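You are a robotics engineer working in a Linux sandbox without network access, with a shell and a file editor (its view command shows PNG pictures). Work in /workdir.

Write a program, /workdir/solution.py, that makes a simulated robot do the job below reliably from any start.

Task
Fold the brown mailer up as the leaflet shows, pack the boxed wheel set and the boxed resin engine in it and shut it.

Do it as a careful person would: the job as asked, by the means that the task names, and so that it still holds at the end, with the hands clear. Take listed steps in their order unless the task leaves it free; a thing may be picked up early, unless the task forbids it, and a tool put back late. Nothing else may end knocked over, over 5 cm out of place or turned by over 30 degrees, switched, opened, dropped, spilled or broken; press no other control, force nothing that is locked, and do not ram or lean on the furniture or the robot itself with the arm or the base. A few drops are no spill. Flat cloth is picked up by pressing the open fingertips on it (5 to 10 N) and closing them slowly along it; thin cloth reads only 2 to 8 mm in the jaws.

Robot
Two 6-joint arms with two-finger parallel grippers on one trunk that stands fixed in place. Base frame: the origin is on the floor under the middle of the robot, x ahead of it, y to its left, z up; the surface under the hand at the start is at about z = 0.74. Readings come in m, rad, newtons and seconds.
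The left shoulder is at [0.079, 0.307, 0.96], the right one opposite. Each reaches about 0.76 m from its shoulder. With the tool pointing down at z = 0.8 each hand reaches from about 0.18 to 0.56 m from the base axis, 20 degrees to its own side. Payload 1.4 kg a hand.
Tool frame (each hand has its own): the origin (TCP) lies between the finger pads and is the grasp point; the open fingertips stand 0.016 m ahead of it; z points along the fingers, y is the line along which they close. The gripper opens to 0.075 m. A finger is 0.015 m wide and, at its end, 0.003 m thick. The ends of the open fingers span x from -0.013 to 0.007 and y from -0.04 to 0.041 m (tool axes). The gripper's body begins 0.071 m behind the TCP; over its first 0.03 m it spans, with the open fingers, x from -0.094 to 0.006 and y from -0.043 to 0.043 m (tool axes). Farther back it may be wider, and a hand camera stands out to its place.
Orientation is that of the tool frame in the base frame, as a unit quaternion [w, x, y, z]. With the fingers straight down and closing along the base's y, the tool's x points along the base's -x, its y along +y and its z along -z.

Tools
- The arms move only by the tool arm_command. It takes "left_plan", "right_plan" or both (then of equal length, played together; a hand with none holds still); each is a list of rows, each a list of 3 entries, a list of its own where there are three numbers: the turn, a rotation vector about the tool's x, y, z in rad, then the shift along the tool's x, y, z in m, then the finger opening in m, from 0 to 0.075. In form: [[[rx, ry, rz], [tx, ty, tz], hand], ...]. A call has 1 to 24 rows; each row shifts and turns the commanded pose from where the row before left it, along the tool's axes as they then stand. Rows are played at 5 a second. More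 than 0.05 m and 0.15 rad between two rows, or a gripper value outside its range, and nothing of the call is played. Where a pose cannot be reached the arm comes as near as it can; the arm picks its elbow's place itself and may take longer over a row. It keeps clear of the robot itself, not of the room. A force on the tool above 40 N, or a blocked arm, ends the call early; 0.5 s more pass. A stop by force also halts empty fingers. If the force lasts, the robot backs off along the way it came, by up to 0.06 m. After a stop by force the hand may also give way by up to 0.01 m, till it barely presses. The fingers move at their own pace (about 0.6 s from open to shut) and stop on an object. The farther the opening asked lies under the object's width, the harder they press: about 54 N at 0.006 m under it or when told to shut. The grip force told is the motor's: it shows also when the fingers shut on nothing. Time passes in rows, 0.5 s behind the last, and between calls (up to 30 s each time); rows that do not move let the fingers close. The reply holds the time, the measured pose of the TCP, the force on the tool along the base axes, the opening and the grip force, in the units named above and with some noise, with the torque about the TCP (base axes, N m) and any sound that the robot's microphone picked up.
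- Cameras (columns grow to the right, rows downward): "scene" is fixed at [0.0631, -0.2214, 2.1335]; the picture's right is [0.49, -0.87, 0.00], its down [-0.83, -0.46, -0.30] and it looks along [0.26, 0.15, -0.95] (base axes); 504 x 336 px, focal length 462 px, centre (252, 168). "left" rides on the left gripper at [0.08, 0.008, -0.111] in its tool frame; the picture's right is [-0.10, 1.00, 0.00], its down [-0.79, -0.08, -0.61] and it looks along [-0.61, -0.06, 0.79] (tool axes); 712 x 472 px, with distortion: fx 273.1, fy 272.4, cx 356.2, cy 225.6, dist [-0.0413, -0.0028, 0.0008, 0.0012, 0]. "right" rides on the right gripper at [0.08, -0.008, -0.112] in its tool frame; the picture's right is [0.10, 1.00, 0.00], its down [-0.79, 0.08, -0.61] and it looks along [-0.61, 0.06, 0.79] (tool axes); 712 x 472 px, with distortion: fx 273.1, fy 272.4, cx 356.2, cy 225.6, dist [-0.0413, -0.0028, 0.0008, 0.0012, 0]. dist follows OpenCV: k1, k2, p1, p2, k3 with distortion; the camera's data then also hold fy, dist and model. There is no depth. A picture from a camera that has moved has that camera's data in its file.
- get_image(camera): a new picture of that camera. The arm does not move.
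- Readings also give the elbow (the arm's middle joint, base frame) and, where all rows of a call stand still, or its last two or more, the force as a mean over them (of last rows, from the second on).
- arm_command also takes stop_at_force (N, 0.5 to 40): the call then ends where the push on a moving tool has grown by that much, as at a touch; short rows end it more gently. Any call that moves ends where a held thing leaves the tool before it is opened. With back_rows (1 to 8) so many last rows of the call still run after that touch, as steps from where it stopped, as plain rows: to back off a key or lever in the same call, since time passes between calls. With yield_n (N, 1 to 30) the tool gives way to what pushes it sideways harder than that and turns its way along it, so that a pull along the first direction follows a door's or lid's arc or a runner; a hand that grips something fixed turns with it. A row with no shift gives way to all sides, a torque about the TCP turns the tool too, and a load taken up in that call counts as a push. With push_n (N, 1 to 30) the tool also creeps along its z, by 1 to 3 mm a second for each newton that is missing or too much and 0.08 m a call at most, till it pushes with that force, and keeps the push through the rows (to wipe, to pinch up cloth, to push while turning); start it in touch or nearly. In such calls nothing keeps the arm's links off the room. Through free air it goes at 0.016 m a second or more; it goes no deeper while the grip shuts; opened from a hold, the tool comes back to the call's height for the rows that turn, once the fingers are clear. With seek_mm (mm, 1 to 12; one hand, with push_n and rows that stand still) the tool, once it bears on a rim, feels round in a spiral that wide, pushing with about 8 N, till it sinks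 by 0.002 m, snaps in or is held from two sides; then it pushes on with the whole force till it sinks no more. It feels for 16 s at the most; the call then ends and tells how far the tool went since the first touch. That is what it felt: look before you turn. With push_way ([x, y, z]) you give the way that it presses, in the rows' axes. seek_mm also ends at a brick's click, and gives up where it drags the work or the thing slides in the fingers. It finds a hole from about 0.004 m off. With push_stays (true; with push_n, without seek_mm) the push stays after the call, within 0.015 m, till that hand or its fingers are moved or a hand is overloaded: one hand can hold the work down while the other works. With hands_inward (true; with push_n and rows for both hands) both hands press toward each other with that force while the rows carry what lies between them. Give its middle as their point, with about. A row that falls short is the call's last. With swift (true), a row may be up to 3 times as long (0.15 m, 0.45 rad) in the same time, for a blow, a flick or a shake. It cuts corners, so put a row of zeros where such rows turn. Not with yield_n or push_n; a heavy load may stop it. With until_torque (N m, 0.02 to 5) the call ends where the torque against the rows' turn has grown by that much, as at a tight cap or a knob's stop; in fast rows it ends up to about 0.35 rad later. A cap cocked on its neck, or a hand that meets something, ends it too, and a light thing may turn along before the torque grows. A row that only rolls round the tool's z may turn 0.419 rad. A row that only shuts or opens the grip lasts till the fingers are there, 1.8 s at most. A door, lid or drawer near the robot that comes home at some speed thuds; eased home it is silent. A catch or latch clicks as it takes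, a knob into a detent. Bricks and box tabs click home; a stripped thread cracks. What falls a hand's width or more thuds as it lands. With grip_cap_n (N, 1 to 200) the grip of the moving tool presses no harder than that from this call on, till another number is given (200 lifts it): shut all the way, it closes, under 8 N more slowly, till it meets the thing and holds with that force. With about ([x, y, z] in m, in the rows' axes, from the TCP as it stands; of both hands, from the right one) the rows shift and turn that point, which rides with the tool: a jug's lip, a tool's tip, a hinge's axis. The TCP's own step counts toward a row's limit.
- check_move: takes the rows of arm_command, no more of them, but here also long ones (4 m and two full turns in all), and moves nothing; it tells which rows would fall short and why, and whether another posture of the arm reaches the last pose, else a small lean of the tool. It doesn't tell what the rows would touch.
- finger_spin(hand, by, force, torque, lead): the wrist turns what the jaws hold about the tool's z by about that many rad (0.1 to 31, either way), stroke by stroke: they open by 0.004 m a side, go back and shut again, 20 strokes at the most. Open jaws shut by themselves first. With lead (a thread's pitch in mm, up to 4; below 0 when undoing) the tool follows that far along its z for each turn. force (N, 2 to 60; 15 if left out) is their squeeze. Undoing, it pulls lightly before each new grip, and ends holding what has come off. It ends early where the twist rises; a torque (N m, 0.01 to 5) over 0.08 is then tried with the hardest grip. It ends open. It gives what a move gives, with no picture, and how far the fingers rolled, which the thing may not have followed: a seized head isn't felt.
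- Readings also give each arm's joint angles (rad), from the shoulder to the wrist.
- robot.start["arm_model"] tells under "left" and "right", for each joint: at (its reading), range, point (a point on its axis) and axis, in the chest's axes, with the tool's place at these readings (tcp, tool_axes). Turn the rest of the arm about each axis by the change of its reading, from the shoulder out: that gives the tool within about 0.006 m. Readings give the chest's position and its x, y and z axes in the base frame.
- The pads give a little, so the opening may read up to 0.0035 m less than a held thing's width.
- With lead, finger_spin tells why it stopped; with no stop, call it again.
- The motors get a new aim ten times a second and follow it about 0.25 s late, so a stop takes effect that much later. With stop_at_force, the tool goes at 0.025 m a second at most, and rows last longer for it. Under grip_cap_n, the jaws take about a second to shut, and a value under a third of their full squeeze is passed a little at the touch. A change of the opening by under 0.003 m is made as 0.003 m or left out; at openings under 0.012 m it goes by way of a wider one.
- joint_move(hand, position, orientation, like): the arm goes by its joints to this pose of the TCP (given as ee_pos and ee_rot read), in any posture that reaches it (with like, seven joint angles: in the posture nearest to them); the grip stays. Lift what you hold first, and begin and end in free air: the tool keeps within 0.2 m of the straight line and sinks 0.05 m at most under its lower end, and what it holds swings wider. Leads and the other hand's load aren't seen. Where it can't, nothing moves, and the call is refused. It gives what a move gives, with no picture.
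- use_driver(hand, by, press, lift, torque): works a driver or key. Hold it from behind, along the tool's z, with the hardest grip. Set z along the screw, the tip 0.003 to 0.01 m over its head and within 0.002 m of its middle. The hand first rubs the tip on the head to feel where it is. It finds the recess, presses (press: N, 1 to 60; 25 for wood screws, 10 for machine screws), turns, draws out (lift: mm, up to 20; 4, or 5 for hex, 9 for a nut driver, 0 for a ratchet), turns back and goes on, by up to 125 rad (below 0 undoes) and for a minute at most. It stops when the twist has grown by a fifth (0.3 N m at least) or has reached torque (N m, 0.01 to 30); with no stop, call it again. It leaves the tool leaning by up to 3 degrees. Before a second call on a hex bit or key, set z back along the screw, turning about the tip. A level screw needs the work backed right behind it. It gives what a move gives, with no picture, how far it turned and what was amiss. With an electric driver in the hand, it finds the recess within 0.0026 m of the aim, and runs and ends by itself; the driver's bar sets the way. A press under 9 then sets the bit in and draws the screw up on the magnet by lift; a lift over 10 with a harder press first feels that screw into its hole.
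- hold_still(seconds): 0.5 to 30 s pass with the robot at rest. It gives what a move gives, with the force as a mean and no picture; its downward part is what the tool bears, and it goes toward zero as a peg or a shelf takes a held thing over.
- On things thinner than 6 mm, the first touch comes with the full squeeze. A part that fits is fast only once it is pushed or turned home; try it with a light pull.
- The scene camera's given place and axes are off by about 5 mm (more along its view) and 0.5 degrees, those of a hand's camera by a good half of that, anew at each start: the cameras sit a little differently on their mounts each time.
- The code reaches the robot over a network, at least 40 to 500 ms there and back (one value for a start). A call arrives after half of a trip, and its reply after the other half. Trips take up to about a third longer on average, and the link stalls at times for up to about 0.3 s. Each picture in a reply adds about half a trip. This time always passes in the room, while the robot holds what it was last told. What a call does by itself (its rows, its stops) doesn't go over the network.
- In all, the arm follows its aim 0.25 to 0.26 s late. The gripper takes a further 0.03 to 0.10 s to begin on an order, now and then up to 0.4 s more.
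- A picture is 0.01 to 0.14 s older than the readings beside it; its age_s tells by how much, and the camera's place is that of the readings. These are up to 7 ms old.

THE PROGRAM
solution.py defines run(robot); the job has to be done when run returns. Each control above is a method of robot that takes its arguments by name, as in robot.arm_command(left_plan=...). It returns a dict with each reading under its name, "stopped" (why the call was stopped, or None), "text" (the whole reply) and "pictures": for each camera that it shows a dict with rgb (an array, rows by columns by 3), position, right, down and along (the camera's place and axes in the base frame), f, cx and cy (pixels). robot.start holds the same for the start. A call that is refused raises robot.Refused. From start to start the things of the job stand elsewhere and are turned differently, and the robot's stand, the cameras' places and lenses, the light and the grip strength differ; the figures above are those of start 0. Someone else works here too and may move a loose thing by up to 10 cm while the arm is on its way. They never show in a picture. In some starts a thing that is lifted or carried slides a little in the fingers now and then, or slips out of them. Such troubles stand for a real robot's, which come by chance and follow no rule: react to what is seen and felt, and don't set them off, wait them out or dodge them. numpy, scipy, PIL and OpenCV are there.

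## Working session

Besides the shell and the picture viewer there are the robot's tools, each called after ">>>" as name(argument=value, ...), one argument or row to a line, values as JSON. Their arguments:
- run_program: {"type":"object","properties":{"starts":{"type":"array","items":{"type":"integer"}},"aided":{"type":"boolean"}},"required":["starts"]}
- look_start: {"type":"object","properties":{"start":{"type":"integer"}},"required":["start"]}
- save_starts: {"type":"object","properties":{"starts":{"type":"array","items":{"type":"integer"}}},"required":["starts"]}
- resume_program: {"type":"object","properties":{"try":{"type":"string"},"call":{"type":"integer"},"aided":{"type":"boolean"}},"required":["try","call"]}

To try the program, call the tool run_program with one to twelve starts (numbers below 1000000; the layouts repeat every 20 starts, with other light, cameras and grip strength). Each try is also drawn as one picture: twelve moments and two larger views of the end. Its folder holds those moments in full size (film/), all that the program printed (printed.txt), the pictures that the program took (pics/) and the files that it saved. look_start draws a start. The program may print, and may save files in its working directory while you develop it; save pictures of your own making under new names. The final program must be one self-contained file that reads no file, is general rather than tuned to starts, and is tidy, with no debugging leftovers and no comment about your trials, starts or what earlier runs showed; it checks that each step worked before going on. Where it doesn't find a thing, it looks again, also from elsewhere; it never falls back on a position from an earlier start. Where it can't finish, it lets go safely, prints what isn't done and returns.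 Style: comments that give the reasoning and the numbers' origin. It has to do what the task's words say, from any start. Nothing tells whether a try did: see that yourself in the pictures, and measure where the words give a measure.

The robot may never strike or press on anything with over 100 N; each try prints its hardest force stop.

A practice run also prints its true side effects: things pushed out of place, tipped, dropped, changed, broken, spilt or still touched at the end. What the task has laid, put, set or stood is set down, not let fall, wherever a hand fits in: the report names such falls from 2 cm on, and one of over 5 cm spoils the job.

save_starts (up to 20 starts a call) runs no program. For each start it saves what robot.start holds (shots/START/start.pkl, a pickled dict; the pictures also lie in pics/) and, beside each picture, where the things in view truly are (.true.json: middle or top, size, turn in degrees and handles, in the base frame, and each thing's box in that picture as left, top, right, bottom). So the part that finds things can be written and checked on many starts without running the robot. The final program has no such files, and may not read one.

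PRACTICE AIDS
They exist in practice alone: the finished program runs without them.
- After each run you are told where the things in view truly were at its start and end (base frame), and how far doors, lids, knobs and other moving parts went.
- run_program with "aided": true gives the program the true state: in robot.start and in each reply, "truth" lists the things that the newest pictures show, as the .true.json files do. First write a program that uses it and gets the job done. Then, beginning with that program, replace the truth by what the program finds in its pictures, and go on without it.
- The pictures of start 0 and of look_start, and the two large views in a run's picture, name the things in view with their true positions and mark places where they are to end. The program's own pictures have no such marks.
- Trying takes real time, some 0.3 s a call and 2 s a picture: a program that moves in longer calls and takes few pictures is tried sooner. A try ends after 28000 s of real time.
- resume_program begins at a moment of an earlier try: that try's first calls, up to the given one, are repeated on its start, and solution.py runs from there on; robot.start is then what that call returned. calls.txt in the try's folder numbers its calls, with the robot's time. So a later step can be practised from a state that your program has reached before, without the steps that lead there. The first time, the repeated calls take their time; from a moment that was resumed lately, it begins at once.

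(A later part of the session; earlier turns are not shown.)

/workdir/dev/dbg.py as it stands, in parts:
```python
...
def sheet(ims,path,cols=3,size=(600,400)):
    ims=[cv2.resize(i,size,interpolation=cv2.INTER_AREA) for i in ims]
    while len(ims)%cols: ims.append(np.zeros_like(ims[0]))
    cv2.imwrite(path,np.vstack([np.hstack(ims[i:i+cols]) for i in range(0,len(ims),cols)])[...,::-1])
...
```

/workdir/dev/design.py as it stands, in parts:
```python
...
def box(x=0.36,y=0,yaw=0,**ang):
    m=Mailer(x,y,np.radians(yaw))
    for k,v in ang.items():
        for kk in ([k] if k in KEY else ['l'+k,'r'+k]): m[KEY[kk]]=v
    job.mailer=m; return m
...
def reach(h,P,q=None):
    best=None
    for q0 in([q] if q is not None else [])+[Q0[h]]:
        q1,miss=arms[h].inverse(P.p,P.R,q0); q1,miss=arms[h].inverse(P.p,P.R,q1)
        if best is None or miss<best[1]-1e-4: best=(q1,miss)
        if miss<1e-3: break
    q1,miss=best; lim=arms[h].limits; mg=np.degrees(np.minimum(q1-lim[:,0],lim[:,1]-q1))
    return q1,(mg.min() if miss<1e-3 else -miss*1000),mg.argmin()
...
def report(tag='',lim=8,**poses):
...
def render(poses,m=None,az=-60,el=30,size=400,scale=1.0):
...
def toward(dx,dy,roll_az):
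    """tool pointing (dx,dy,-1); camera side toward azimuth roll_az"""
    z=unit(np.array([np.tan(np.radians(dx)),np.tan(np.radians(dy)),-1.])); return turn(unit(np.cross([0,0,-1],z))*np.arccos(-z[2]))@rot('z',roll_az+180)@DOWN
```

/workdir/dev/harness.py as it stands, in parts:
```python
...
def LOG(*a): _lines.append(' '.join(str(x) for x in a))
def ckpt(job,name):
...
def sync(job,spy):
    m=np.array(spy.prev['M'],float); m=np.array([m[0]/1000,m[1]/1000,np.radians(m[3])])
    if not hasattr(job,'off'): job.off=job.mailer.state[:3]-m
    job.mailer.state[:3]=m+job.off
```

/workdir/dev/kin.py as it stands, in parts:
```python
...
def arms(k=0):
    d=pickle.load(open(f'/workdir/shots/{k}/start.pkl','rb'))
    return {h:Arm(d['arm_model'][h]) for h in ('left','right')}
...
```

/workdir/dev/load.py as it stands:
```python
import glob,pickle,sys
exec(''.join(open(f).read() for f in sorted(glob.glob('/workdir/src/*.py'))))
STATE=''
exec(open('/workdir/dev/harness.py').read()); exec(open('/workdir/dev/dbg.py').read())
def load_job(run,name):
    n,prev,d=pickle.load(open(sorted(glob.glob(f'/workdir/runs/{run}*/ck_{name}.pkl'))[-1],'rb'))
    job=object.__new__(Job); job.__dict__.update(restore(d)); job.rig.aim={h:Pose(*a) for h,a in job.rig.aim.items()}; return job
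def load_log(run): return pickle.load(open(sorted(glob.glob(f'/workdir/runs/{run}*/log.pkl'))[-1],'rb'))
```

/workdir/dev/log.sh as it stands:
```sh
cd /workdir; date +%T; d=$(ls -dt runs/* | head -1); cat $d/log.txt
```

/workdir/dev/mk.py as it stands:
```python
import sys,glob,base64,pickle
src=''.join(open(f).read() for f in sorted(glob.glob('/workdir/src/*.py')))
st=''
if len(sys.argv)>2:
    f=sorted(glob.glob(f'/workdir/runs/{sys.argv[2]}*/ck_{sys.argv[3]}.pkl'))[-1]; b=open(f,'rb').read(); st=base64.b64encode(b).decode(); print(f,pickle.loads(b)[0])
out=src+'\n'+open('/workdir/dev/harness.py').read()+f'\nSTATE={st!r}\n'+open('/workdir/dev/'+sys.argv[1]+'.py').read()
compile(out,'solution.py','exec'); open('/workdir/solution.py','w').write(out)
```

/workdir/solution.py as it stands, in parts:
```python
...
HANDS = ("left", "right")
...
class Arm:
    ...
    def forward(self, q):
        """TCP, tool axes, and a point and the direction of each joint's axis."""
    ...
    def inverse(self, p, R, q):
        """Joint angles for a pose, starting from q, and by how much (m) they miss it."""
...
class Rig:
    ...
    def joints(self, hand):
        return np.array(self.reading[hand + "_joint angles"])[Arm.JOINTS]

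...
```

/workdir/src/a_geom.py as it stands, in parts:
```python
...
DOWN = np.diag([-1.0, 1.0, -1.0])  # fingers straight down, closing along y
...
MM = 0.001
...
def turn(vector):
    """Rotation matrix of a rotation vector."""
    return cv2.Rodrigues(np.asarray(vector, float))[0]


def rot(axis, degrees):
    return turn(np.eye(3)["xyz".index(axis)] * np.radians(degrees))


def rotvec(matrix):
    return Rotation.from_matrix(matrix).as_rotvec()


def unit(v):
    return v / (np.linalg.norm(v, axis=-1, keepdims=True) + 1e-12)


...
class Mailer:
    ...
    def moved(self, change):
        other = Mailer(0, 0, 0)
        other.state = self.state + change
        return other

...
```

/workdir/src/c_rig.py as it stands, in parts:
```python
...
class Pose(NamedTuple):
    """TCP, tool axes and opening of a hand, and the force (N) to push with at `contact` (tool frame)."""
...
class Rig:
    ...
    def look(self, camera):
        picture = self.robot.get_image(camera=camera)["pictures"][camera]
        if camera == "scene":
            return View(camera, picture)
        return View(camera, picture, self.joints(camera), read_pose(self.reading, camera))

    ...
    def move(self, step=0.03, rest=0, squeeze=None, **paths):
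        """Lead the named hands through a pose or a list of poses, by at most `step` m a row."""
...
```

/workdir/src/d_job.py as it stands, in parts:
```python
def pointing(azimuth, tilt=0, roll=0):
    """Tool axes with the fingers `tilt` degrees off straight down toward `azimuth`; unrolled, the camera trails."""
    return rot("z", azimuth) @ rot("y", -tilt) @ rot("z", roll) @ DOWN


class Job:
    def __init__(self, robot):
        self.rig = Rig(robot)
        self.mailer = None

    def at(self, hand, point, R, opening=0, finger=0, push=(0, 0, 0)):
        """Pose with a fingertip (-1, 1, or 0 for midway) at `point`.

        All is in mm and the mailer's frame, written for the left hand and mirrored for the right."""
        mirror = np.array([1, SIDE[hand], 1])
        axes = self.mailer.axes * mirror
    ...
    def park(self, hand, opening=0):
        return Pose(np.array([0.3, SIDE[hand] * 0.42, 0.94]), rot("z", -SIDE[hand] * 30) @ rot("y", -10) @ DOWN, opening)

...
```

```bash
cd /workdir; cat > src/e_fold.py <<'E'

    def glide(self, **paths):
        self.rig.move(step=0.03, **paths)

    def press(self, hand, point, R, force, opening=75, finger=0, above=60):
        """Come down on the card and bear on it."""
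        self.glide(**{hand: [self.at(hand, (*point, z), R, opening, finger) for z in (above, 14)]})
        self.rig.move(step=0.005, rest=1, **{hand: [self.at(hand, (*point, 1), R, opening, finger, (0, 0, -f)) for f in (0, force)]})

    def lift(self, *hands, by=0.06):
        rig = self.rig
        free = {h: Pose(*rig.pose(h)[:2], rig.aim[h].opening) for h in hands}
        rig.move(step=0.02, **{h: [pose._replace(p=pose.p + [0, 0, z]) for z in (0.004, by)] for h, pose in free.items()})

    def drag(self, hand, goal, x=40):
        rig = self.rig
        R = pointing(0, 10)
        self.press(hand, (x, 0), R, 10)
        held = rig.pose(hand)
        before = self.mailer.moved(0)
        self.mailer.state[:3] = goal
        way = np.r_[unit(self.mailer.state[:2] - before.state[:2]), 0]
        end = self.at(hand, (x, 0, 1), R, 75, 0, (0, 0, -10))
        rig.move(step=0.012, rest=2, **{hand: end._replace(push=end.push + 3 * way)})
        now = rig.pose(hand)
        spin = rotvec(now.R @ held.R.T)[2]
        tips = [pose.p + pose.R @ end.contact for pose in (held, now)]
        self.mailer.state[:3] = *(tips[1] + turn([0, 0, spin]) @ (before.origin - tips[0]))[:2], before.state[2] + spin
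        self.lift(hand)

    def pinch(self, hand, point, outward, R, width, lean):
        """Bear on the card at `point` beside a crease, pinch the panel's far edge and tip it up."""
        rig = self.rig
        outward = np.array([*outward, 0])
        finger = -np.sign(R[:, 1] @ outward)

        def pose(degrees, opening, force, z=1, shared=False, under=0):
            p = self.at(hand, (*point, z), turn(np.cross(outward, [0, 0, 1]) * np.radians(degrees)) @ R, opening, finger, (0, 0, -force))
            return p._replace(opening=(opening - under) * MM, contact=p.contact * [1, 0.3 if shared else 1, 1])

        self.glide(**{hand: [pose(-2, 75, 0, z) for z in (60, 15)]})
        rig.move(step=0.004, rest=2, **{hand: [pose(-2, 75, 0), pose(-2, 75, 18, shared=True)]})
        rig.move(step=0.01, rest=3, squeeze=10, **{hand: pose(-2, width, 18, shared=True, under=8)})
        rig.move(step=0.001, **{hand: pose(1, width, 18, under=8)})
        rig.move(step=0.008, **{hand: pose(lean, width, 18, under=8)})
        rig.move(step=0.01, squeeze=200, **{hand: pose(lean / 2, 75, 12)})
        self.lift(hand)
E
cat > dev/d1.py <<'E'
exec(open('/workdir/dev/design.py').read())
for x in(0.26,0.35):
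    box(x)
    for t in(20,35):
        for a in(0,35): report((x,t,a,'cross'),left=at('left',(183,-75,1),rot('x',-a)@pointing(0,t),75,1),lim=-3); report((x,t,a,'own'),left=at('left',(183,75,1),rot('x',a)@pointing(0,t),75,-1),lim=-3)
def arc(B,r,y,off=4): b=np.radians(B); return (56.5+r*np.cos(b)+off*np.sin(b),y,1.4+r*np.sin(b)-off*np.cos(b))
ims=[]
for B,r,y,R,w in((4,120,74,toward(0,-52,180),50),(25,110,74,toward(0,-55,180),45),(50,90,70,toward(-20,-60,170),35),(75,65,65,toward(-35,-60,160),20),(95,52,50,toward(-25,-45,150),10),(115,52,30,toward(-5,-20,140),10),(138,52,30,toward(0,-20,140),10)):
    box(0.34,B=B,lw=w); P=dict(left=at('left',arc(B,r,y),R),right=at('right',(0,150,3),pointing(-90,35),75)); report(B,**P); ims.append(render(P.values(),az=-130,scale=.7))
sheet(ims,'v/a.png',4,(380,380))
E
python3 dev/d1.py
```

```text
(0.26, 20, 0, 'cross') |L j3:19 
(0.26, 20, 0, 'own') |L j4:69 
(0.26, 20, 35, 'cross') |L j2:67 
(0.26, 20, 35, 'own') |L j4:29 
(0.26, 35, 0, 'cross') |L j2:54 
(0.26, 35, 0, 'own') |L j3:55 
(0.26, 35, 35, 'cross') |L j6:64 
(0.26, 35, 35, 'own') |L j5:41 
(0.35, 20, 0, 'cross') |L j3:-51 
(0.35, 20, 0, 'own') |L j4:55 
(0.35, 20, 35, 'cross') |L j2:51 
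(0.35, 20, 35, 'own') |L j3:-11 
(0.35, 35, 0, 'cross') |L j3:-11 
(0.35, 35, 0, 'own') |L j2:71 
(0.35, 35, 35, 'cross') |L j2:60 
(0.35, 35, 35, 'own') |L j5:42 
4 |L j5:37 table:3(f+1@0) L:-4(f+1@10) lw:-12(u-1@66) |R j3:42 table:1(f+1@0) ro:-1(f+1@0) rt:2(f+1@2) ri:6(f+1@8) |gap 246
25 |L j5:34 L:-4(f-1@14) lw:-9(u-1@69) |R j3:42 table:1(f+1@0) ro:-1(f+1@0) rt:2(f+1@2) ri:6(f+1@8) |gap 223
50 |L j5:28 L:-5(f-1@18) lw:-5(f-1@18) |R j3:42 table:1(f+1@0) ro:-1(f+1@0) rt:2(f+1@2) ri:6(f+1@8) |gap 200
75 |L j4:19 B:0(f+1@-1) L:-1(f-1@0) lw:1(f-1@26) |R j3:42 table:1(f+1@0) ro:-1(f+1@0) rt:2(f+1@2) ri:6(f+1@8) |gap 187
95 |L j4:31 B:-1(f-1@0) L:1(f-1@8) lw:1(cam@113) |R j3:42 table:1(f+1@0) rbe:2(f-1@30) ro:-1(f+1@0) rt:2(f+1@2) ri:6(f+1@8) rw:-12(u-1@72) |gap 170
115 |L j4:44 B:-1(f-1@0) L:2(f-1@7) T:7(cam@116) lw:6(cam@116) |R j3:42 table:1(f+1@0) rbe:-5(f-1@22) ro:-1(f+1@0) rt:2(f+1@2) ri:6(f+1@8) rw:-14(palm@99) |gap 102
138 |L j4:56 B:-0(f-1@0) L:3(f-1@4) |R j3:42 table:1(f+1@0) rbe:-3(f-1@7) ro:-1(f+1@0) rt:2(f+1@2) ri:6(f+1@8) rw:-12(u+1@70) |gap 95
```

View /workdir/v/a.png

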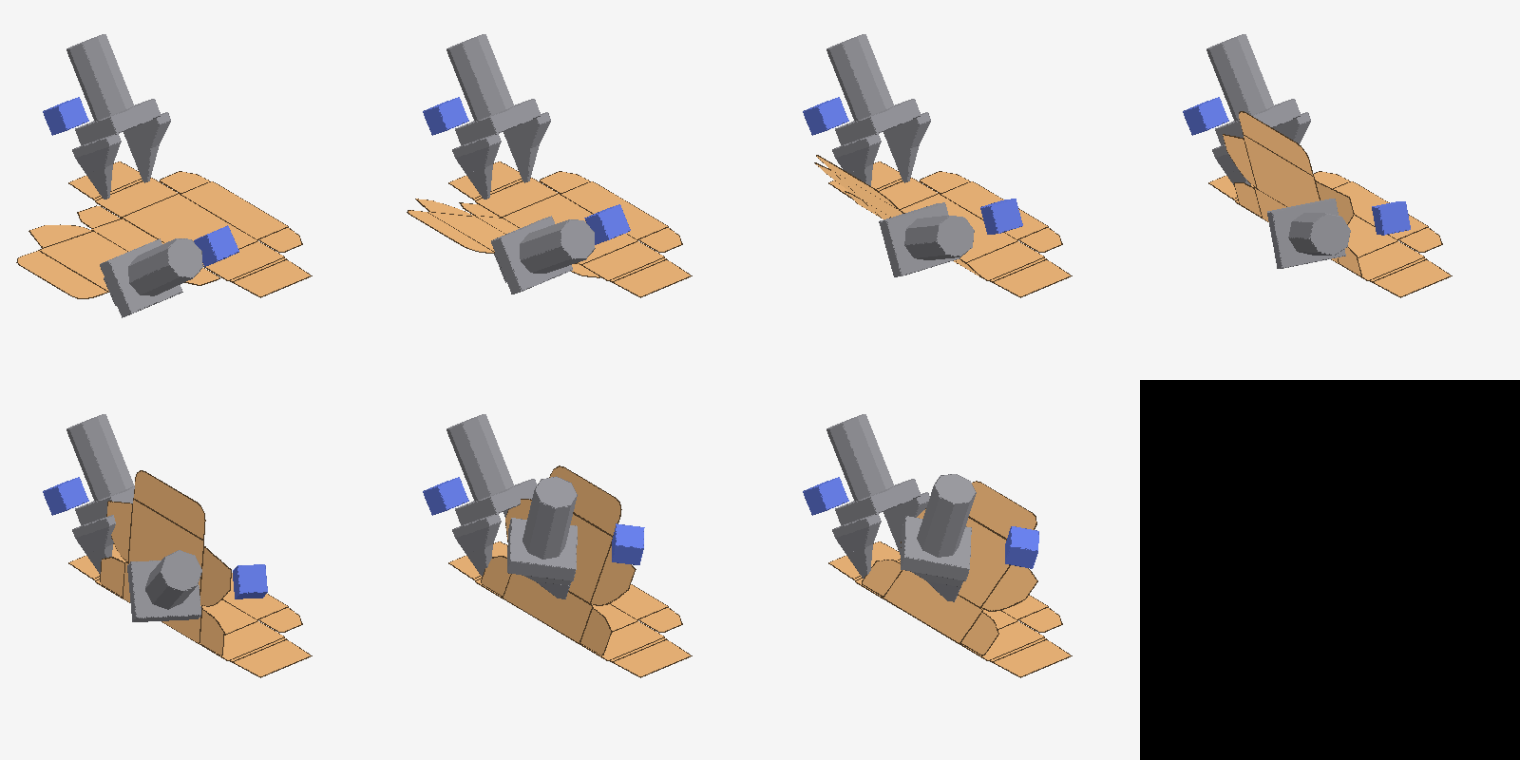

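```bash
cd /workdir; python3 - <<'E'
s=open('src/d_job.py').read()
s=s.replace('''

class Job:''','''

def toward(dx, dy, camera):
    """Tool axes with the fingers slanting by dx and dy degrees toward x and y, and the camera at azimuth `camera`."""
    z = unit(np.array([*np.tan(np.radians([dx, dy])), -1]))
    return turn(unit(np.cross([0, 0, -1], z)) * np.arccos(-z[2])) @ rot("z", camera + 180) @ DOWN


class Job:''')
open('src/d_job.py','w').write(s)
E
cat > dev/x1.py <<'E'
def experiment(job,spy):
    rig=job.rig; at=job.at
    spy.verbose=True; sync(job,spy)
    job.drag('right',(0.34,0,0)); LOG(job.mailer.state[:3]*[1000,1000,57.3]); job.glide(right=job.park('right')); rig.look('scene'); sync(job,spy); LOG(job.mailer.state[:3]*[1000,1000,57.3])
    ckpt(job,'flat')
    job.pinch('left',(183,75),(0,1),pointing(0,35),65,38)
    rig.look('left'); sync(job,spy); ckpt(job,'wing')
    def arc(B,r,y,off=4): b=np.radians(B); return (56.5+r*np.cos(b)+off*np.sin(b),y,1.4+r*np.sin(b)-off*np.cos(b))
    R=toward(0,-52,180)
    job.glide(left=[at('left',(176,160,z),R) for z in(60,15)])
    job.press('right',(-40,35),pointing(0,25),18)
    rig.move(left=at('left',(176,150,0),R),step=0.005,rest=1)
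    for y in(130,100,74): rig.move(left=at('left',(176,y,0),R),step=0.008,rest=1)
    for B,r,y,R in((25,110,74,toward(0,-55,180)),(50,90,70,toward(-20,-60,170)),(75,65,65,toward(-35,-60,160)),(95,52,60,toward(-35,-60,160)),(115,52,50,toward(-35,-55,160)),(130,52,50,toward(-30,-55,160)),(145,52,50,toward(-30,-55,160)),(160,52,50,toward(-30,-55,160))):
        rig.move(left=at('left',arc(B,r,y),R),step=0.01,rest=1)
    rig.look('scene')
    rig.move(left=[at('left',arc(B,52,50),R) for B in(130,100,70)],step=0.015,rest=1)
    rig.look('scene')
E
python3 dev/mk.py x1 011 cal
```

```text
/workdir/runs/011_start16/ck_cal.pkl 30
```

>>> resume_program(
  try="011_start16",
  call=30,
  aided=true,
)

```text
start 16: the program ran to its end; ended at 91 s after 17 calls; force stops 0; side effects: swap mailer is still touched; swap wheels is still touched; picture: runs/027_start16/film.png
truly, at the start (base frame, m): brown mailer middle [0.39, -0.045, 0.741], turned -90.0 degrees; boxed wheel set middle [0.571, 0.189, 0.749], turned -130.0 degrees; brown mailer inside top [0.394, -0.045, 0.743], turned -90.0 degrees; boxed resin engine middle [0.573, -0.282, 0.749], turned -49.0 degrees; brown mailer right inner wall middle [0.39, -0.239, 0.741], turned to 0.0 degrees (shut 90.0, open 0.0); brown mailer right wall top middle [0.39, -0.205, 0.741], turned to 0.0 degrees (shut 90.0, open 0.0); brown mailer right front ear middle [0.303, -0.16, 0.741], turned to -0.0 degrees (shut 90.0, open 0.0); brown mailer left inner wall middle [0.389, 0.149, 0.741], turned to 0.0 degrees (shut 90.0, open 0.0); folded blue t-shirt middle [0.56, 0.653, 0.771], turned -89.0 degrees; brown mailer right outer wall middle [0.39, -0.17, 0.741], turned to -0.0 degrees (shut 90.0,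 open 0.0); folded blue t-shirt middle [0.563, 0.657, 0.75], turned -91.0 degrees; brown mailer left wall top middle [0.389, 0.115, 0.741], turned to 0.0 degrees (shut 90.0, open 0.0)
truly, at the end (base frame, m): brown mailer middle [0.355, -0.006, 0.742], turned -88.0 degrees; boxed wheel set middle [0.571, 0.189, 0.749], turned -130.0 degrees; brown mailer inside top [0.359, -0.006, 0.743], turned -88.0 degrees; boxed resin engine middle [0.573, -0.282, 0.749], turned -49.0 degrees; brown mailer front wall middle [0.268, -0.009, 0.742], turned to 0.0 degrees (shut 90.0, open 0.0); brown mailer left lid wing middle [0.526, 0.106, 0.742], turned to 0.1 degrees (shut 90.0, open 0.0); brown mailer right front ear middle [0.273, -0.124, 0.742], turned to 0.0 degrees (shut 90.0, open 0.0); brown mailer right outer wall middle [0.36, -0.131, 0.742], turned to 0.0 degrees (shut 90.0, open 0.0); brown mailer left back ear middle [0.438, 0.112, 0.742], turned to 0.0 degrees (shut 90.0, open 0.0); brown mailer right wall top middle [0.361, -0.166, 0.742], turned to 0.0 degrees (shut 90.0, open 0.0); brown mailer back wall middle [0.444, -0.003, 0.741], turned to -0.0 degrees (shut 90.0, open 0.0); brown mailer right back ear middle [0.446, -0.118, 0.742], turned to 0.0 degrees (shut 90.0, open 0.0); brown mailer left front ear middle [0.265, 0.106, 0.742], turned to 0.0 degrees (shut 90.0, open 0.0); brown mailer right inner wall middle [0.362, -0.2, 0.742], turned to 0.0 degrees (shut 90.0, open 0.0); brown mailer left outer wall middle [0.351, 0.119, 0.742], turned to 0.0 degrees (shut 90.0, open 0.0); brown mailer lid middle [0.53, 0.0, 0.742], turned to 0.0 degrees (shut 90.0, open 0.0)
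truly, parts that move: brown mailer right inner wall turns from 90 (shut) to 0 (open) degrees: 0 at the start, 0 to 0 on the way, 0 at the end; brown mailer right wall top turns from 90 (shut) to 0 (open) degrees: 0 at the start, 0 to 0 on the way, 0 at the end; brown mailer right front ear turns from 90 (shut) to 0 (open) degrees: -0 at the start, -0 to -0 on the way, 0 at the end; brown mailer left inner wall turns from 90 (shut) to 0 (open) degrees: 0 at the start, 0 to 0 on the way, -0 at the end; brown mailer right outer wall turns from 90 (shut) to 0 (open) degrees: -0 at the start, -0 to -0 on the way, 0 at the end; brown mailer left wall top turns from 90 (shut) to 0 (open) degrees: 0 at the start, 0 to 0 on the way, -0 at the end; brown mailer right back ear turns from 90 (shut) to 0 (open) degrees: 0 at the start, 0 to 0 on the way, 0 at the end; brown mailer left front ear turns from 90 (shut) to 0 (open) degrees: -0 at the start, -0 to -0 on the way, 0 at the end
EXC
```

```bash
cd /workdir; sh dev/log.sh
```

```text
11:56:57
31  R 42,-37,21|42,38,20 F4,-2,-0 g74.8/0  
32  R 39,-35,2|39,39,1 F0,0,10 g74.8/0  
33  R 51,-38,3|50,37,2 F4,1,9 g75.0/0 M=(356,-9,0,1,0) 
34  R 37,-33,60|37,42,59 F-4,4,-1 g74.8/0 M=(355,-8,0,2,0) 
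[351.4   2.5  -0.6]
35  R -50,423,182 F-2,-1,-1 g0.0/44  
36 pic scene  
[361.5  -9.8   2.1]
CKPT flat 36
37  L 184,75,20|184,150,17 F1,-0,2 g75.0/0  
38  L 178,79,-1|178,154,-3 F-1,1,19 g75.0/0 M=(355,-8,1,2,0) 
39  L 178,83,-1|178,143,-3 F-0,0,19 g61.0/6 M=(355,-6,1,2,0) 
40  L 178,84,-1|178,142,1 F1,1,18 g58.0/0 M=(356,-6,1,2,0) 
41  L 179,80,2|180,125,37 F-3,2,19 g57.1/0  
42  L 180,82,2|180,151,29 F1,-2,14 g74.5/0  
43  L 180,84,57|180,153,85 F0,1,-0 g75.0/0 M=(355,-6,1,2,0) 
44 pic left  
CKPT wing 44
45  L 178,162,18 F-4,-1,1 g0.0/43  
46  R -38,-4,18|-38,71,17 F2,-3,-0 g75.0/0  
47  R -41,-3,3|-41,72,3 F-0,0,4 g75.0/0  {'right hand out of reach, approached as far as the arm can': "row 5 (row 5: the arm would meet the robot's body; short by 0.011 m and 0.035 rad)"}
[('experiment', "job.press('right',(-40,35),pointing(0,25),18)"), ('press', 'self.rig.move(step=0.005, rest=1, **{hand: [self.at(hand, (*'), ('move', 'self.play({h: rows + rows[-1:] * rest for h, rows in poses.i'), ('play', 'raise Trouble(f"a move ended early: {stop}")')] Trouble('a move ended early: right hand out of reach, approached as far as the arm can')
CKPT end 47
```

```bash
cd /workdir; python3 - <<'E'
s=open('src/e_fold.py').read()
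s=s.replace('''        rig.move(step=0.01, rest=3, squeeze=10, **{hand: pose(-2, width, 18, shared=True, under=8)})
''','''        for _ in range(4):
            rig.move(step=0.01, rest=3, squeeze=10, **{hand: pose(-2, width, 18, shared=True, under=8)})
            if rig.reading[hand + "_grasp_force"] > 4 and rig.pose(hand).opening / MM > width - 4:
                break
            width -= 6
''')
open('src/e_fold.py','w').write(s)
E
cat > dev/x1.py <<'E'
def experiment(job,spy):
    rig=job.rig; at=job.at
    spy.verbose=True; sync(job,spy); h,o='right','left'
    job.pinch(h,(183,73),(0,1),pointing(0,35),63,38)
    rig.look(h); sync(job,spy); ckpt(job,'wing')
    def arc(B,r,y,off=4): b=np.radians(B); return (56.5+r*np.cos(b)+off*np.sin(b),y,1.4+r*np.sin(b)-off*np.cos(b))
    R=toward(0,-52,180)
    job.glide(**{h:[at(h,(176,160,z),R) for z in(60,15)]})
    job.press(o,(-22,70),pointing(-90,35),18,opening=50)
    rig.move(**{h:at(h,(176,150,0),R)},step=0.005,rest=1)
    for y in(130,100,74): rig.move(**{h:at(h,(176,y,0),R)},step=0.008,rest=1)
    for B,r,y,R in((25,110,74,toward(0,-55,180)),(50,90,70,toward(-20,-60,170)),(75,65,65,toward(-35,-60,160)),(95,52,60,toward(-35,-60,160)),(115,52,50,toward(-35,-55,160)),(130,52,50,toward(-30,-55,160)),(145,52,50,toward(-30,-55,160)),(160,52,50,toward(-30,-55,160))):
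        rig.move(**{h:at(h,arc(B,r,y),R)},step=0.01,rest=1)
        if B==95: ckpt(job,'b95')
    rig.look('scene')
    rig.move(**{h:[at(h,arc(B,52,50),R) for B in(130,100,70)]},step=0.015,rest=1)
    rig.look('scene')
E
python3 dev/mk.py x1 027 flat
```

```text
/workdir/runs/027_start16/ck_flat.pkl 36
```

>>> resume_program(
  try="027_start16",
  call=36,
  aided=true,
)

```text
start 16: the program ran to its end; ended at 112 s after 26 calls; force stops 0; side effects: swap mailer is still touched; swap mailer back is still touched; swap mailer right dust is still touched; picture: runs/028_start16/film.png
truly, at the start (base frame, m): brown mailer middle [0.39, -0.045, 0.741], turned -90.0 degrees; boxed wheel set middle [0.571, 0.189, 0.749], turned -130.0 degrees; brown mailer inside top [0.394, -0.045, 0.743], turned -90.0 degrees; boxed resin engine middle [0.573, -0.282, 0.749], turned -49.0 degrees; brown mailer right inner wall middle [0.39, -0.239, 0.741], turned to 0.0 degrees (shut 90.0, open 0.0); brown mailer right wall top middle [0.39, -0.205, 0.741], turned to 0.0 degrees (shut 90.0, open 0.0); brown mailer right front ear middle [0.303, -0.16, 0.741], turned to -0.0 degrees (shut 90.0, open 0.0); brown mailer left inner wall middle [0.389, 0.149, 0.741], turned to 0.0 degrees (shut 90.0, open 0.0); folded blue t-shirt middle [0.56, 0.653, 0.771], turned -89.0 degrees; brown mailer right outer wall middle [0.39, -0.17, 0.741], turned to -0.0 degrees (shut 90.0, open 0.0); folded blue t-shirt middle [0.563, 0.657, 0.75], turned -91.0 degrees; brown mailer left wall top middle [0.389, 0.115, 0.741], turned to 0.0 degrees (shut 90.0, open 0.0)
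truly, at the end (base frame, m): brown mailer middle [0.354, -0.007, 0.741], turned -88.0 degrees; boxed wheel set middle [0.571, 0.189, 0.749], turned -130.0 degrees; brown mailer inside top [0.358, -0.007, 0.743], turned -88.0 degrees; boxed resin engine middle [0.573, -0.282, 0.749], turned -49.0 degrees; brown mailer right back ear middle [0.435, -0.12, 0.763], turned to 0.1 degrees (shut 90.0, open 0.0); brown mailer right lid wing middle [0.478, -0.1, 0.841], turned to 51.1 degrees (shut 90.0, open 0.0); brown mailer left outer wall middle [0.351, 0.118, 0.742], turned to 0.4 degrees (shut 90.0, open 0.0); brown mailer left front ear middle [0.264, 0.105, 0.742], turned to 0.6 degrees (shut 90.0, open 0.0); brown mailer left wall top middle [0.349, 0.153, 0.742], turned to 0.0 degrees (shut 90.0, open 0.0); brown mailer front wall middle [0.267, -0.01, 0.742], turned to 0.0 degrees (shut 90.0, open 0.0); brown mailer left back ear middle [0.428, 0.11, 0.763], turned to 0.0 degrees (shut 90.0, open 0.0); brown mailer back wall middle [0.432, -0.005, 0.765], turned to 46.7 degrees (shut 90.0, open 0.0); brown mailer lid middle [0.489, -0.003, 0.83], turned to 3.4 degrees (shut 90.0, open 0.0); brown mailer left inner wall middle [0.348, 0.187, 0.742], turned to -0.0 degrees (shut 90.0, open 0.0); brown mailer right outer wall middle [0.358, -0.132, 0.742], turned to 0.2 degrees (shut 90.0, open 0.0); brown mailer right wall top middle [0.359, -0.167, 0.742], turned to -0.0 degrees (shut 90.0, open 0.0)
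truly, parts that move: brown mailer right inner wall turns from 90 (shut) to 0 (open) degrees: 0 at the start, 0 to 0 on the way, -0 at the end; brown mailer right wall top turns from 90 (shut) to 0 (open) degrees: 0 at the start, 0 to 0 on the way, -0 at the end; brown mailer right front ear turns from 90 (shut) to 0 (open) degrees: -0 at the start, -0 to -0 on the way, 0 at the end; brown mailer left inner wall turns from 90 (shut) to 0 (open) degrees: 0 at the start, 0 to 0 on the way, -0 at the end; brown mailer right outer wall turns from 90 (shut) to 0 (open) degrees: -0 at the start, -0 to 0.2 on the way, 0.2 at the end; brown mailer left wall top turns from 90 (shut) to 0 (open) degrees: 0 at the start, 0 to 0 on the way, 0 at the end; brown mailer right back ear turns from 90 (shut) to 0 (open) degrees: 0 at the start, 0 to 0.1 on the way, 0.1 at the end; brown mailer left front ear turns from 90 (shut) to 0 (open) degrees: -0 at the start, -0 to 0.6 on the way, 0.6 at the end
```

```bash
cd /workdir; sh dev/log.sh
```

```text
11:59:13
37  R 184,72,22|184,147,19 F-0,0,1 g75.0/0  
38  R 177,75,-2|177,150,-4 F0,-0,18 g75.0/0 M=(355,-8,1,2,0) 
39  R 176,78,-2|176,141,-4 F0,3,19 g63.0/12 M=(355,-10,1,1,0) 
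40  R 177,78,-2|177,141,-0 F-1,2,18 g62.7/11 rw=4 
41  R 180,81,1|180,123,34 F-3,4,19 g53.8/0 rw=43 
42  R 181,84,1|181,153,29 F-2,0,14 g74.2/0 rw=17 
43  R 180,86,57|179,155,86 F-5,4,-1 g75.0/0  
44 pic right  
CKPT wing 44
45  R 176,159,19 F8,1,-2 g0.0/43  
46  L -46,70,15|4,71,16 F1,1,1 g50.4/0  
47  L -48,74,-1|3,75,-1 F-0,2,19 g50.4/0 M=(355,-10,0,1,0) 
48  R 176,152,2 F-1,-0,0 g0.0/43  
49  R 178,139,1 F2,2,0 g0.0/44  
50  R 179,111,1 F1,3,0 g0.0/43 rw=26 
51  R 181,86,3 F1,4,1 g0.0/43 M=(356,-10,0,2,0) rw=51 
52  R 164,86,30 F3,1,-3 g0.0/43 M=(356,-10,1,2,0) rw=52 L=4 B=11 
53  R 134,88,56 F-1,3,-0 g0.0/44 rw=45 lo=1 lfe=1 L=7 B=28 
54  R 99,85,54 F-1,5,0 g0.0/44 M=(355,-10,1,2,0) rw=47 L=3 B=47 
55  R 89,83,53 F11,8,2 g0.0/43 M=(355,-9,0,2,0) rw=42 lo=0 B=52 L=2 
CKPT b95 55
56  R 82,81,56 F9,13,6 g0.0/43 rw=47 B=58 
57  R 75,81,58 F12,13,7 g0.0/43 rw=48 B=63 L=1 
58  R 74,81,58 F10,15,12 g0.0/43 B=64 L=2 
59  R 72,79,56 F11,17,15 g0.0/43 M=(354,-7,0,2,0) rw=49 B=63 L=3 
60 pic scene  
61  R 92,79,49 F-2,9,3 g0.0/43 rw=51 B=47 
62 pic scene  
CKPT end 62
```

```bash
cd /workdir; cat > dev/x1.py <<'E'
def experiment(job,spy):
    rig=job.rig; at=job.at
    spy.verbose=True; sync(job,spy); h,o='right','left'
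    def arc(B,r,y,off=4): b=np.radians(B); return (56.5+r*np.cos(b)+off*np.sin(b),y,1.4+r*np.sin(b)-off*np.cos(b))
    R=toward(0,-52,180)
    job.glide(**{h:[at(h,(160,160,z),R) for z in(60,15)]})
    job.press(o,(-22,70),pointing(-90,35),18,opening=50)
    rig.move(**{h:at(h,(160,150,0),R)},step=0.005,rest=1)
    rig.move(**{h:at(h,(156,82,1),R)},step=0.008,rest=1)
    for B,r,y,R in((30,100,80,toward(0,-55,180)),(60,100,80,toward(0,-60,180)),(85,98,80,toward(0,-60,170)),(105,95,80,toward(0,-60,160))):
        rig.move(**{h:at(h,arc(B,r,y),R)},step=0.01,rest=1)
    rig.move(**{h:[at(h,arc(B,98,95),R) for B in(80,50,15)]},step=0.015,rest=1)
    R=toward(-35,-58,160)
    rig.move(**{h:at(h,arc(15,75,110),R)},step=0.015,rest=1)
    rig.move(**{h:at(h,arc(15,54,40),R)},step=0.01,rest=1)
    for B,r,y,R in((45,52,40,R),(70,52,40,R),(95,52,40,R),(115,52,40,toward(-35,-55,160)),(130,52,40,toward(-30,-55,160)),(145,52,40,toward(-30,-55,160)),(160,52,40,toward(-30,-55,160))):
        rig.move(**{h:at(h,arc(B,r,y),R)},step=0.01,rest=1)
        if B==95: ckpt(job,'b95')
    rig.look('scene')
    rig.move(**{h:[at(h,arc(B,52,50),R) for B in(130,100,70,45)]},step=0.015,rest=1)
    rig.look('scene')
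E
python3 dev/mk.py x1 028 wing
```

```text
/workdir/runs/028_start16/ck_wing.pkl 44
```

>>> resume_program(
  try="028_start16",
  call=44,
  aided=true,
)

```text
start 16: the program ran to its end; ended at 106 s after 10 calls; force stops 0; side effects: swap mailer is still touched; picture: runs/029_start16/film.png
truly, at the start (base frame, m): brown mailer middle [0.39, -0.045, 0.741], turned -90.0 degrees; boxed wheel set middle [0.571, 0.189, 0.749], turned -130.0 degrees; brown mailer inside top [0.394, -0.045, 0.743], turned -90.0 degrees; boxed resin engine middle [0.573, -0.282, 0.749], turned -49.0 degrees; brown mailer right inner wall middle [0.39, -0.239, 0.741], turned to 0.0 degrees (shut 90.0, open 0.0); brown mailer right wall top middle [0.39, -0.205, 0.741], turned to 0.0 degrees (shut 90.0, open 0.0); brown mailer right front ear middle [0.303, -0.16, 0.741], turned to -0.0 degrees (shut 90.0, open 0.0); brown mailer left inner wall middle [0.389, 0.149, 0.741], turned to 0.0 degrees (shut 90.0, open 0.0); folded blue t-shirt middle [0.56, 0.653, 0.771], turned -89.0 degrees; brown mailer right outer wall middle [0.39, -0.17, 0.741], turned to -0.0 degrees (shut 90.0, open 0.0); folded blue t-shirt middle [0.563, 0.657, 0.75], turned -91.0 degrees; brown mailer left wall top middle [0.389, 0.115, 0.741], turned to 0.0 degrees (shut 90.0, open 0.0)
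truly, at the end (base frame, m): brown mailer middle [0.356, -0.01, 0.741], turned -88.0 degrees; boxed wheel set middle [0.571, 0.189, 0.749], turned -130.0 degrees; brown mailer inside top [0.36, -0.01, 0.743], turned -88.0 degrees; boxed resin engine middle [0.573, -0.282, 0.749], turned -49.0 degrees; brown mailer right lid wing middle [0.506, -0.108, 0.818], turned to 27.4 degrees (shut 90.0, open 0.0); brown mailer left outer wall middle [0.352, 0.115, 0.742], turned to 0.8 degrees (shut 90.0, open 0.0); brown mailer right back ear middle [0.44, -0.122, 0.759], turned to 0.1 degrees (shut 90.0, open 0.0); brown mailer left front ear middle [0.266, 0.103, 0.742], turned to 1.4 degrees (shut 90.0, open 0.0); brown mailer left wall top middle [0.351, 0.15, 0.742], turned to 0.0 degrees (shut 90.0, open 0.0); brown mailer front wall middle [0.268, -0.012, 0.742], turned to 0.0 degrees (shut 90.0, open 0.0); brown mailer left back ear middle [0.434, 0.107, 0.759], turned to 1.0 degrees (shut 90.0, open 0.0); brown mailer lid middle [0.509, -0.006, 0.809], turned to 0.8 degrees (shut 90.0, open 0.0); brown mailer left inner wall middle [0.35, 0.184, 0.743], turned to -0.0 degrees (shut 90.0, open 0.0); brown mailer back wall middle [0.438, -0.008, 0.759], turned to 34.5 degrees (shut 90.0, open 0.0); brown mailer tuck flap middle [0.576, -0.004, 0.857], turned to 0.1 degrees (shut 90.0, open 0.0); brown mailer right outer wall middle [0.359, -0.135, 0.742], turned to 0.0 degrees (shut 90.0, open 0.0)
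truly, parts that move: brown mailer right inner wall turns from 90 (shut) to 0 (open) degrees: 0 at the start, 0 to 0 on the way, -0 at the end; brown mailer right wall top turns from 90 (shut) to 0 (open) degrees: 0 at the start, 0 to 0 on the way, 0 at the end; brown mailer right front ear turns from 90 (shut) to 0 (open) degrees: -0 at the start, -0 to -0 on the way, 0 at the end; brown mailer left inner wall turns from 90 (shut) to 0 (open) degrees: 0 at the start, 0 to 0 on the way, -0 at the end; brown mailer right outer wall turns from 90 (shut) to 0 (open) degrees: -0 at the start, -0 to -0 on the way, 0 at the end; brown mailer left wall top turns from 90 (shut) to 0 (open) degrees: 0 at the start, 0 to 0 on the way, 0 at the end; brown mailer left outer wall turns from 90 (shut) to 0 (open) degrees: 0 at the start, 0 to 2.8 on the way, 0.8 at the end; brown mailer left front ear turns from 90 (shut) to 0 (open) degrees: 0 at the start, 0 to 2.6 on the way, 1.4 at the end
EXC
```

```bash
cd /workdir; sh dev/log.sh
```

```text
12:05:39
45  R 158,160,18 F1,0,1 g0.0/44  
46  L -47,72,15|4,72,16 F-1,-1,2 g50.4/0  
47  L -47,75,-1|3,76,-1 F0,1,19 g50.4/0 M=(355,-10,0,1,0) 
48  R 161,153,4 F-1,1,0 g0.0/43  
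49  R 162,93,2 F9,4,-1 g0.0/43 M=(356,-10,0,2,0) rw=44 
50  R 148,90,33 F2,2,-2 g0.0/43 M=(356,-10,2,2,1) rw=48 lo=1 lfe=1 L=3 B=11 
51  R 122,91,71 F6,1,-3 g0.0/43 M=(356,-10,5,2,3) rw=45 lo=3 lfe=3 lbe=1 L=5 B=35 
52  R 84,93,89 F4,3,-1 g0.0/43 M=(356,-10,3,2,2) rw=48 lo=2 lfe=2 B=62 
53  R 51,92,88 F4,4,-2 g0.0/44 M=(356,-10,1,2,0) rw=58 lo=1 lfe=1 L=4 B=82 
54  R 151,96,22 F-4,-0,1 g0.0/43 M=(356,-10,0,2,0) rw=27 L=1 B=34 
[('experiment', 'rig.move(**{h:at(h,arc(15,75,110),R)},step=0.015,rest=1)'), ('move', 'raise Trouble("a pose is out of reach")')] Trouble('a pose is out of reach')
CKPT end 54
```

```bash
cd /workdir; cat > dev/dry.py <<'E'
# kinematic dry run of solution.py: reach, body and arm-arm margins
import sys
D={}; exec(open('/workdir/dev/design.py').read(),D)
G={}; exec(open('/workdir/solution.py').read(),G); np=G['np']; import pickle,base64,os,traceback
n,prev,d=pickle.loads(base64.b64decode(G['STATE'])); Pose=G['Pose']; HANDS=G['HANDS']
job=object.__new__(G['Job']); job.__dict__.update(G['restore'](d)); rig=job.rig; rig.aim={h:Pose(*a) for h,a in rig.aim.items()}
class S:
    verbose=False; log=[]
    def __getattr__(s,k): return lambda **kw:{}
spy=S(); spy.prev=prev; rig.robot=spy
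for a in sys.argv[1:]:
    k,v=a.split('='); 
    if k=='x': job.mailer.state[0]=float(v)
    else: prev[k]=float(v)
G['ckpt']=lambda *a:None; G['sync']=lambda *a,**k:None; rig.look=lambda c:None
Q={h:rig.joints(h) for h in HANDS}; cur={h:Pose(*rig.command[h],rig.aim[h].opening) for h in HANDS}; T=[0]
def where(): return ' < '.join(f.line[:50] for f in [f for f in traceback.extract_stack() if f.name not in('<module>','where','play','move','glide','plan')][::-1][:2] if not setattr(f,'_line',SRC[f.lineno-1].strip()))
SRC=open('/workdir/solution.py').read().split('\n')
def play(poses,squeeze=None,*a,**k):
    bd=gap=99
    for i in range(max(map(len,poses.values()))):
        T[0]+=0.2
        for h in poses: cur[h]=poses[h][i]; Q[h]=rig.arms[h].inverse(cur[h].p,cur[h].R,Q[h])[0]
        if i%2 and i<len(poses[h])-1: continue
        C={h:D['cloud'](h,cur[h],Q[h]) for h in HANDS}
        for h in poses: c,r=C[h]; bd=min(bd,(np.hypot(np.maximum(c[:,0]-150,0),np.maximum(c[:,2]-880,0))-r).min())
        (a,ra),(b,rb)=C.values(); gap=min(gap,(np.linalg.norm(a[:,None]-b,axis=2)-ra[:,None]-rb).min())
    T[0]+=0.8
    for h in poses:
        r=rig.reading; rig.command[h]=cur[h][:2]; r[h+'_ee_pos']=cur[h].p; r[h+'_ee_rot']=np.roll(G['Rotation'].from_matrix(cur[h].R).as_quat(),1); r[h+'_joint angles']=np.insert(Q[h],2,0); r[h+'_grip_width']=cur[h].opening+(0.008 if squeeze==10 else 0); r[h+'_grasp_force']=10
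    if bd<20 or gap<15: print('body %.0f gap %.0f'%(bd,gap),where())
rig.play=play
plan0=rig.plan
def plan(paths,step):
    r=plan0(paths,step)
    if r is None:
        print('UNREACHABLE',[['j%d:%.0f'%(x[2]+1,x[1]) for x in [D['reach'](h,P) for P in paths[h]]] for h in paths],where())
        for h in paths: Q[h]=D['reach'](h,paths[h][-1])[0]
        return {h:[Pose(*rig.arms[h].forward(Q[h])[:2],paths[h][-1].opening)] for h in paths}
    return r
rig.plan=plan
G['experiment'](job,spy); print('dry ok, %.0f s'%T[0])
E
python3 dev/dry.py;  python3 dev/dry.py x=0.33; python3 dev/dry.py x=0.25
```

```text
Traceback (most recent call last):
  File "/workdir/dev/dry.py", line 42, in <module>
    G['experiment'](job,spy); print('dry ok, %.0f s'%T[0])
    ~~~~~~~~~~~~~~~^^^^^^^^^
  File "<string>", line 808, in experiment
  File "<string>", line 572, in move
  File "/workdir/dev/dry.py", line 37, in plan
    print('UNREACHABLE',[['j%d:%.0f'%(x[2]+1,x[1]) for x in [D['reach'](h,P) for P in paths[h]]] for h in paths],where())
                                                                                                                 ~~~~~^^
  File "/workdir/dev/dry.py", line 17, in where
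    def where(): return ' < '.join(f.line[:50] for f in [f for f in traceback.extract_stack() if f.name not in('<module>','where','play','move','glide','plan')][::-1][:2] if not setattr(f,'_line',SRC[f.lineno-1].strip()))
                        ~~~~~~~~~~^^^^^^^^^^^^^^^^^^^^^^^^^^^^^^^^^^^^^^^^^^^^^^^^^^^^^^^^^^^^^^^^^^^^^^^^^^^^^^^^^^^^^^^^^^^^^^^^^^^^^^^^^^^^^^^^^^^^^^^^^^^^^^^^^^^^^^^^^^^^^^^^^^^^^^^^^^^^^^^^^^^^^^^^^^^^^^^^^^^^^^^^^^^
  File "/workdir/dev/dry.py", line 17, in <genexpr>
    def where(): return ' < '.join(f.line[:50] for f in [f for f in traceback.extract_stack() if f.name not in('<module>','where','play','move','glide','plan')][::-1][:2] if not setattr(f,'_line',SRC[f.lineno-1].strip()))
                                                                                                                                                                                  ~~~~~~~^^^^^^^^^^^^^^^^^^^^^^^^^^^^^^^^^^^
AttributeError: 'FrameSummary' object has no attribute '_line' and no __dict__ for setting new attributes. Did you mean: '_lines'?
Traceback (most recent call last):
  File "/workdir/dev/dry.py", line 42, in <module>
    G['experiment'](job,spy); print('dry ok, %.0f s'%T[0])
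    ~~~~~~~~~~~~~~~^^^^^^^^^
  File "<string>", line 808, in experiment
  File "<string>", line 572, in move
  File "/workdir/dev/dry.py", line 37, in plan
    print('UNREACHABLE',[['j%d:%.0f'%(x[2]+1,x[1]) for x in [D['reach'](h,P) for P in paths[h]]] for h in paths],where())
                                                                                                                 ~~~~~^^
  File "/workdir/dev/dry.py", line 17, in where
    def where(): return ' < '.join(f.line[:50] for f in [f for f in traceback.extract_stack() if f.name not in('<module>','where','play','move','glide','plan')][::-1][:2] if not setattr(f,'_line',SRC[f.lineno-1].strip()))
                        ~~~~~~~~~~^^^^^^^^^^^^^^^^^^^^^^^^^^^^^^^^^^^^^^^^^^^^^^^^^^^^^^^^^^^^^^^^^^^^^^^^^^^^^^^^^^^^^^^^^^^^^^^^^^^^^^^^^^^^^^^^^^^^^^^^^^^^^^^^^^^^^^^^^^^^^^^^^^^^^^^^^^^^^^^^^^^^^^^^^^^^^^^^^^^^^^^^^^^
  File "/workdir/dev/dry.py", line 17, in <genexpr>
    def where(): return ' < '.join(f.line[:50] for f in [f for f in traceback.extract_stack() if f.name not in('<module>','where','play','move','glide','plan')][::-1][:2] if not setattr(f,'_line',SRC[f.lineno-1].strip()))
                                                                                                                                                                                  ~~~~~~~^^^^^^^^^^^^^^^^^^^^^^^^^^^^^^^^^^^
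AttributeError: 'FrameSummary' object has no attribute '_line' and no __dict__ for setting new attributes. Did you mean: '_lines'?
Traceback (most recent call last):
  File "/workdir/dev/dry.py", line 42, in <module>
    G['experiment'](job,spy); print('dry ok, %.0f s'%T[0])
    ~~~~~~~~~~~~~~~^^^^^^^^^
  File "<string>", line 801, in experiment
  File "<string>", line 669, in press
  File "<string>", line 575, in move
  File "/workdir/dev/dry.py", line 31, in play
    if bd<20 or gap<15: print('body %.0f gap %.0f'%(bd,gap),where())
                                                            ~~~~~^^
  File "/workdir/dev/dry.py", line 17, in where
    def where(): return ' < '.join(f.line[:50] for f in [f for f in traceback.extract_stack() if f.name not in('<module>','where','play','move','glide','plan')][::-1][:2] if not setattr(f,'_line',SRC[f.lineno-1].strip()))
                        ~~~~~~~~~~^^^^^^^^^^^^^^^^^^^^^^^^^^^^^^^^^^^^^^^^^^^^^^^^^^^^^^^^^^^^^^^^^^^^^^^^^^^^^^^^^^^^^^^^^^^^^^^^^^^^^^^^^^^^^^^^^^^^^^^^^^^^^^^^^^^^^^^^^^^^^^^^^^^^^^^^^^^^^^^^^^^^^^^^^^^^^^^^^^^^^^^^^^^
  File "/workdir/dev/dry.py", line 17, in <genexpr>
    def where(): return ' < '.join(f.line[:50] for f in [f for f in traceback.extract_stack() if f.name not in('<module>','where','play','move','glide','plan')][::-1][:2] if not setattr(f,'_line',SRC[f.lineno-1].strip()))
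                                                                                                                                                                                  ~~~~~~~^^^^^^^^^^^^^^^^^^^^^^^^^^^^^^^^^^^
AttributeError: 'FrameSummary' object has no attribute '_line' and no __dict__ for setting new attributes. Did you mean: '_lines'?
```

```bash
cd /workdir; python3 - <<'E'
import re
s=open('dev/dry.py').read()
s=re.sub(r"def where\(\).*\n","def where(): return ' < '.join([SRC[f.lineno-1].strip()[:50] for f in traceback.extract_stack() if f.name not in('<module>','where','play','move','glide','plan','go')][::-1][:2])\n",s)
open('dev/dry.py','w').write(s)
E
python3 dev/dry.py 2>&1 | tail -8;  python3 dev/dry.py x=0.33 2>&1 | tail -8; python3 dev/dry.py x=0.25 2>&1 | tail -8
```

```text
UNREACHABLE [['j4:-62']] rig.move(**{h:at(h,arc(15,75,110),R)},step=0.015,r
UNREACHABLE [['j4:-17']] rig.move(**{h:at(h,arc(15,54,40),R)},step=0.01,res
UNREACHABLE [['j4:-32']] rig.move(**{h:at(h,arc(B,r,y),R)},step=0.01,rest=1
UNREACHABLE [['j4:6']] rig.move(**{h:at(h,arc(B,r,y),R)},step=0.01,rest=1
dry ok, 40 s
UNREACHABLE [['j4:-76']] rig.move(**{h:at(h,arc(15,75,110),R)},step=0.015,r
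UNREACHABLE [['j4:9']] rig.move(**{h:at(h,arc(15,54,40),R)},step=0.01,res
dry ok, 41 s
body 0 gap 99 self.rig.move(step=0.005, rest=1, **{hand: [self.a < job.press(o,(-22,70),pointing(-90,35),18,opening=5
dry ok, 43 s
```

```bash
cd /workdir; cat > dev/d1.py <<'E'
exec(open('/workdir/dev/design.py').read())
def arc(B,r,y,off=4): b=np.radians(B); return (56.5+r*np.cos(b)+off*np.sin(b),y,1.4+r*np.sin(b)-off*np.cos(b))
for x in(0.26,0.30,0.36):
  box(x)
  for pt in(arc(15,75,110),arc(15,54,50),arc(45,52,50),arc(70,52,50),arc(95,52,50),arc(95,52,0),(66,132,15)):
    print(x,np.round(pt),[(dy,min([dx for dx in range(10,-60,-5) if reach('left',at('left',pt,toward(dx,dy,160)))[1]>4],default=None)) for dy in(0,-20,-40,-55,-65)])
E
python3 dev/d1.py
```

```text
0.26 [130. 110.  17.] [(0, -20), (-20, -30), (-40, -35), (-55, -40), (-65, -45)]
0.26 [110.  50.  12.] [(0, -20), (-20, -30), (-40, -40), (-55, -45), (-65, -50)]
0.26 [96. 50. 35.] [(0, -20), (-20, -30), (-40, -40), (-55, -45), (-65, -55)]
0.26 [78. 50. 49.] [(0, -25), (-20, -35), (-40, -45), (-55, -50), (-65, -55)]
0.26 [56. 50. 54.] [(0, -25), (-20, -40), (-40, -45), (-55, -55), (-65, -55)]
0.26 [56.  0. 54.] [(0, -20), (-20, -35), (-40, -45), (-55, -55), (-65, -55)]
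0.26 [ 66 132  15] [(0, -35), (-20, -40), (-40, -45), (-55, -50), (-65, -55)]
0.3 [130. 110.  17.] [(0, -15), (-20, -20), (-40, -30), (-55, -35), (-65, -35)]
0.3 [110.  50.  12.] [(0, -10), (-20, -25), (-40, -30), (-55, -40), (-65, -45)]
0.3 [96. 50. 35.] [(0, -15), (-20, -25), (-40, -35), (-55, -40), (-65, -45)]
0.3 [78. 50. 49.] [(0, -15), (-20, -25), (-40, -35), (-55, -45), (-65, -50)]
0.3 [56. 50. 54.] [(0, -20), (-20, -30), (-40, -40), (-55, -45), (-65, -55)]
0.3 [56.  0. 54.] [(0, -15), (-20, -30), (-40, -40), (-55, -50), (-65, -55)]
0.3 [ 66 132  15] [(0, -25), (-20, -35), (-40, -40), (-55, -45), (-65, -45)]
0.36 [130. 110.  17.] [(0, 0), (-20, -10), (-40, -15), (-55, -20), (-65, -20)]
0.36 [110.  50.  12.] [(0, 0), (-20, -10), (-40, -20), (-55, -25), (-65, -30)]
0.36 [96. 50. 35.] [(0, 0), (-20, -10), (-40, -20), (-55, -30), (-65, -35)]
0.36 [78. 50. 49.] [(0, -5), (-20, -15), (-40, -25), (-55, -35), (-65, -40)]
0.36 [56. 50. 54.] [(0, -10), (-20, -20), (-40, -30), (-55, -35), (-65, -45)]
0.36 [56.  0. 54.] [(0, 0), (-20, -15), (-40, -30), (-55, -40), (-65, -45)]
0.36 [ 66 132  15] [(0, -15), (-20, -25), (-40, -30), (-55, -30), (-65, -35)]
```

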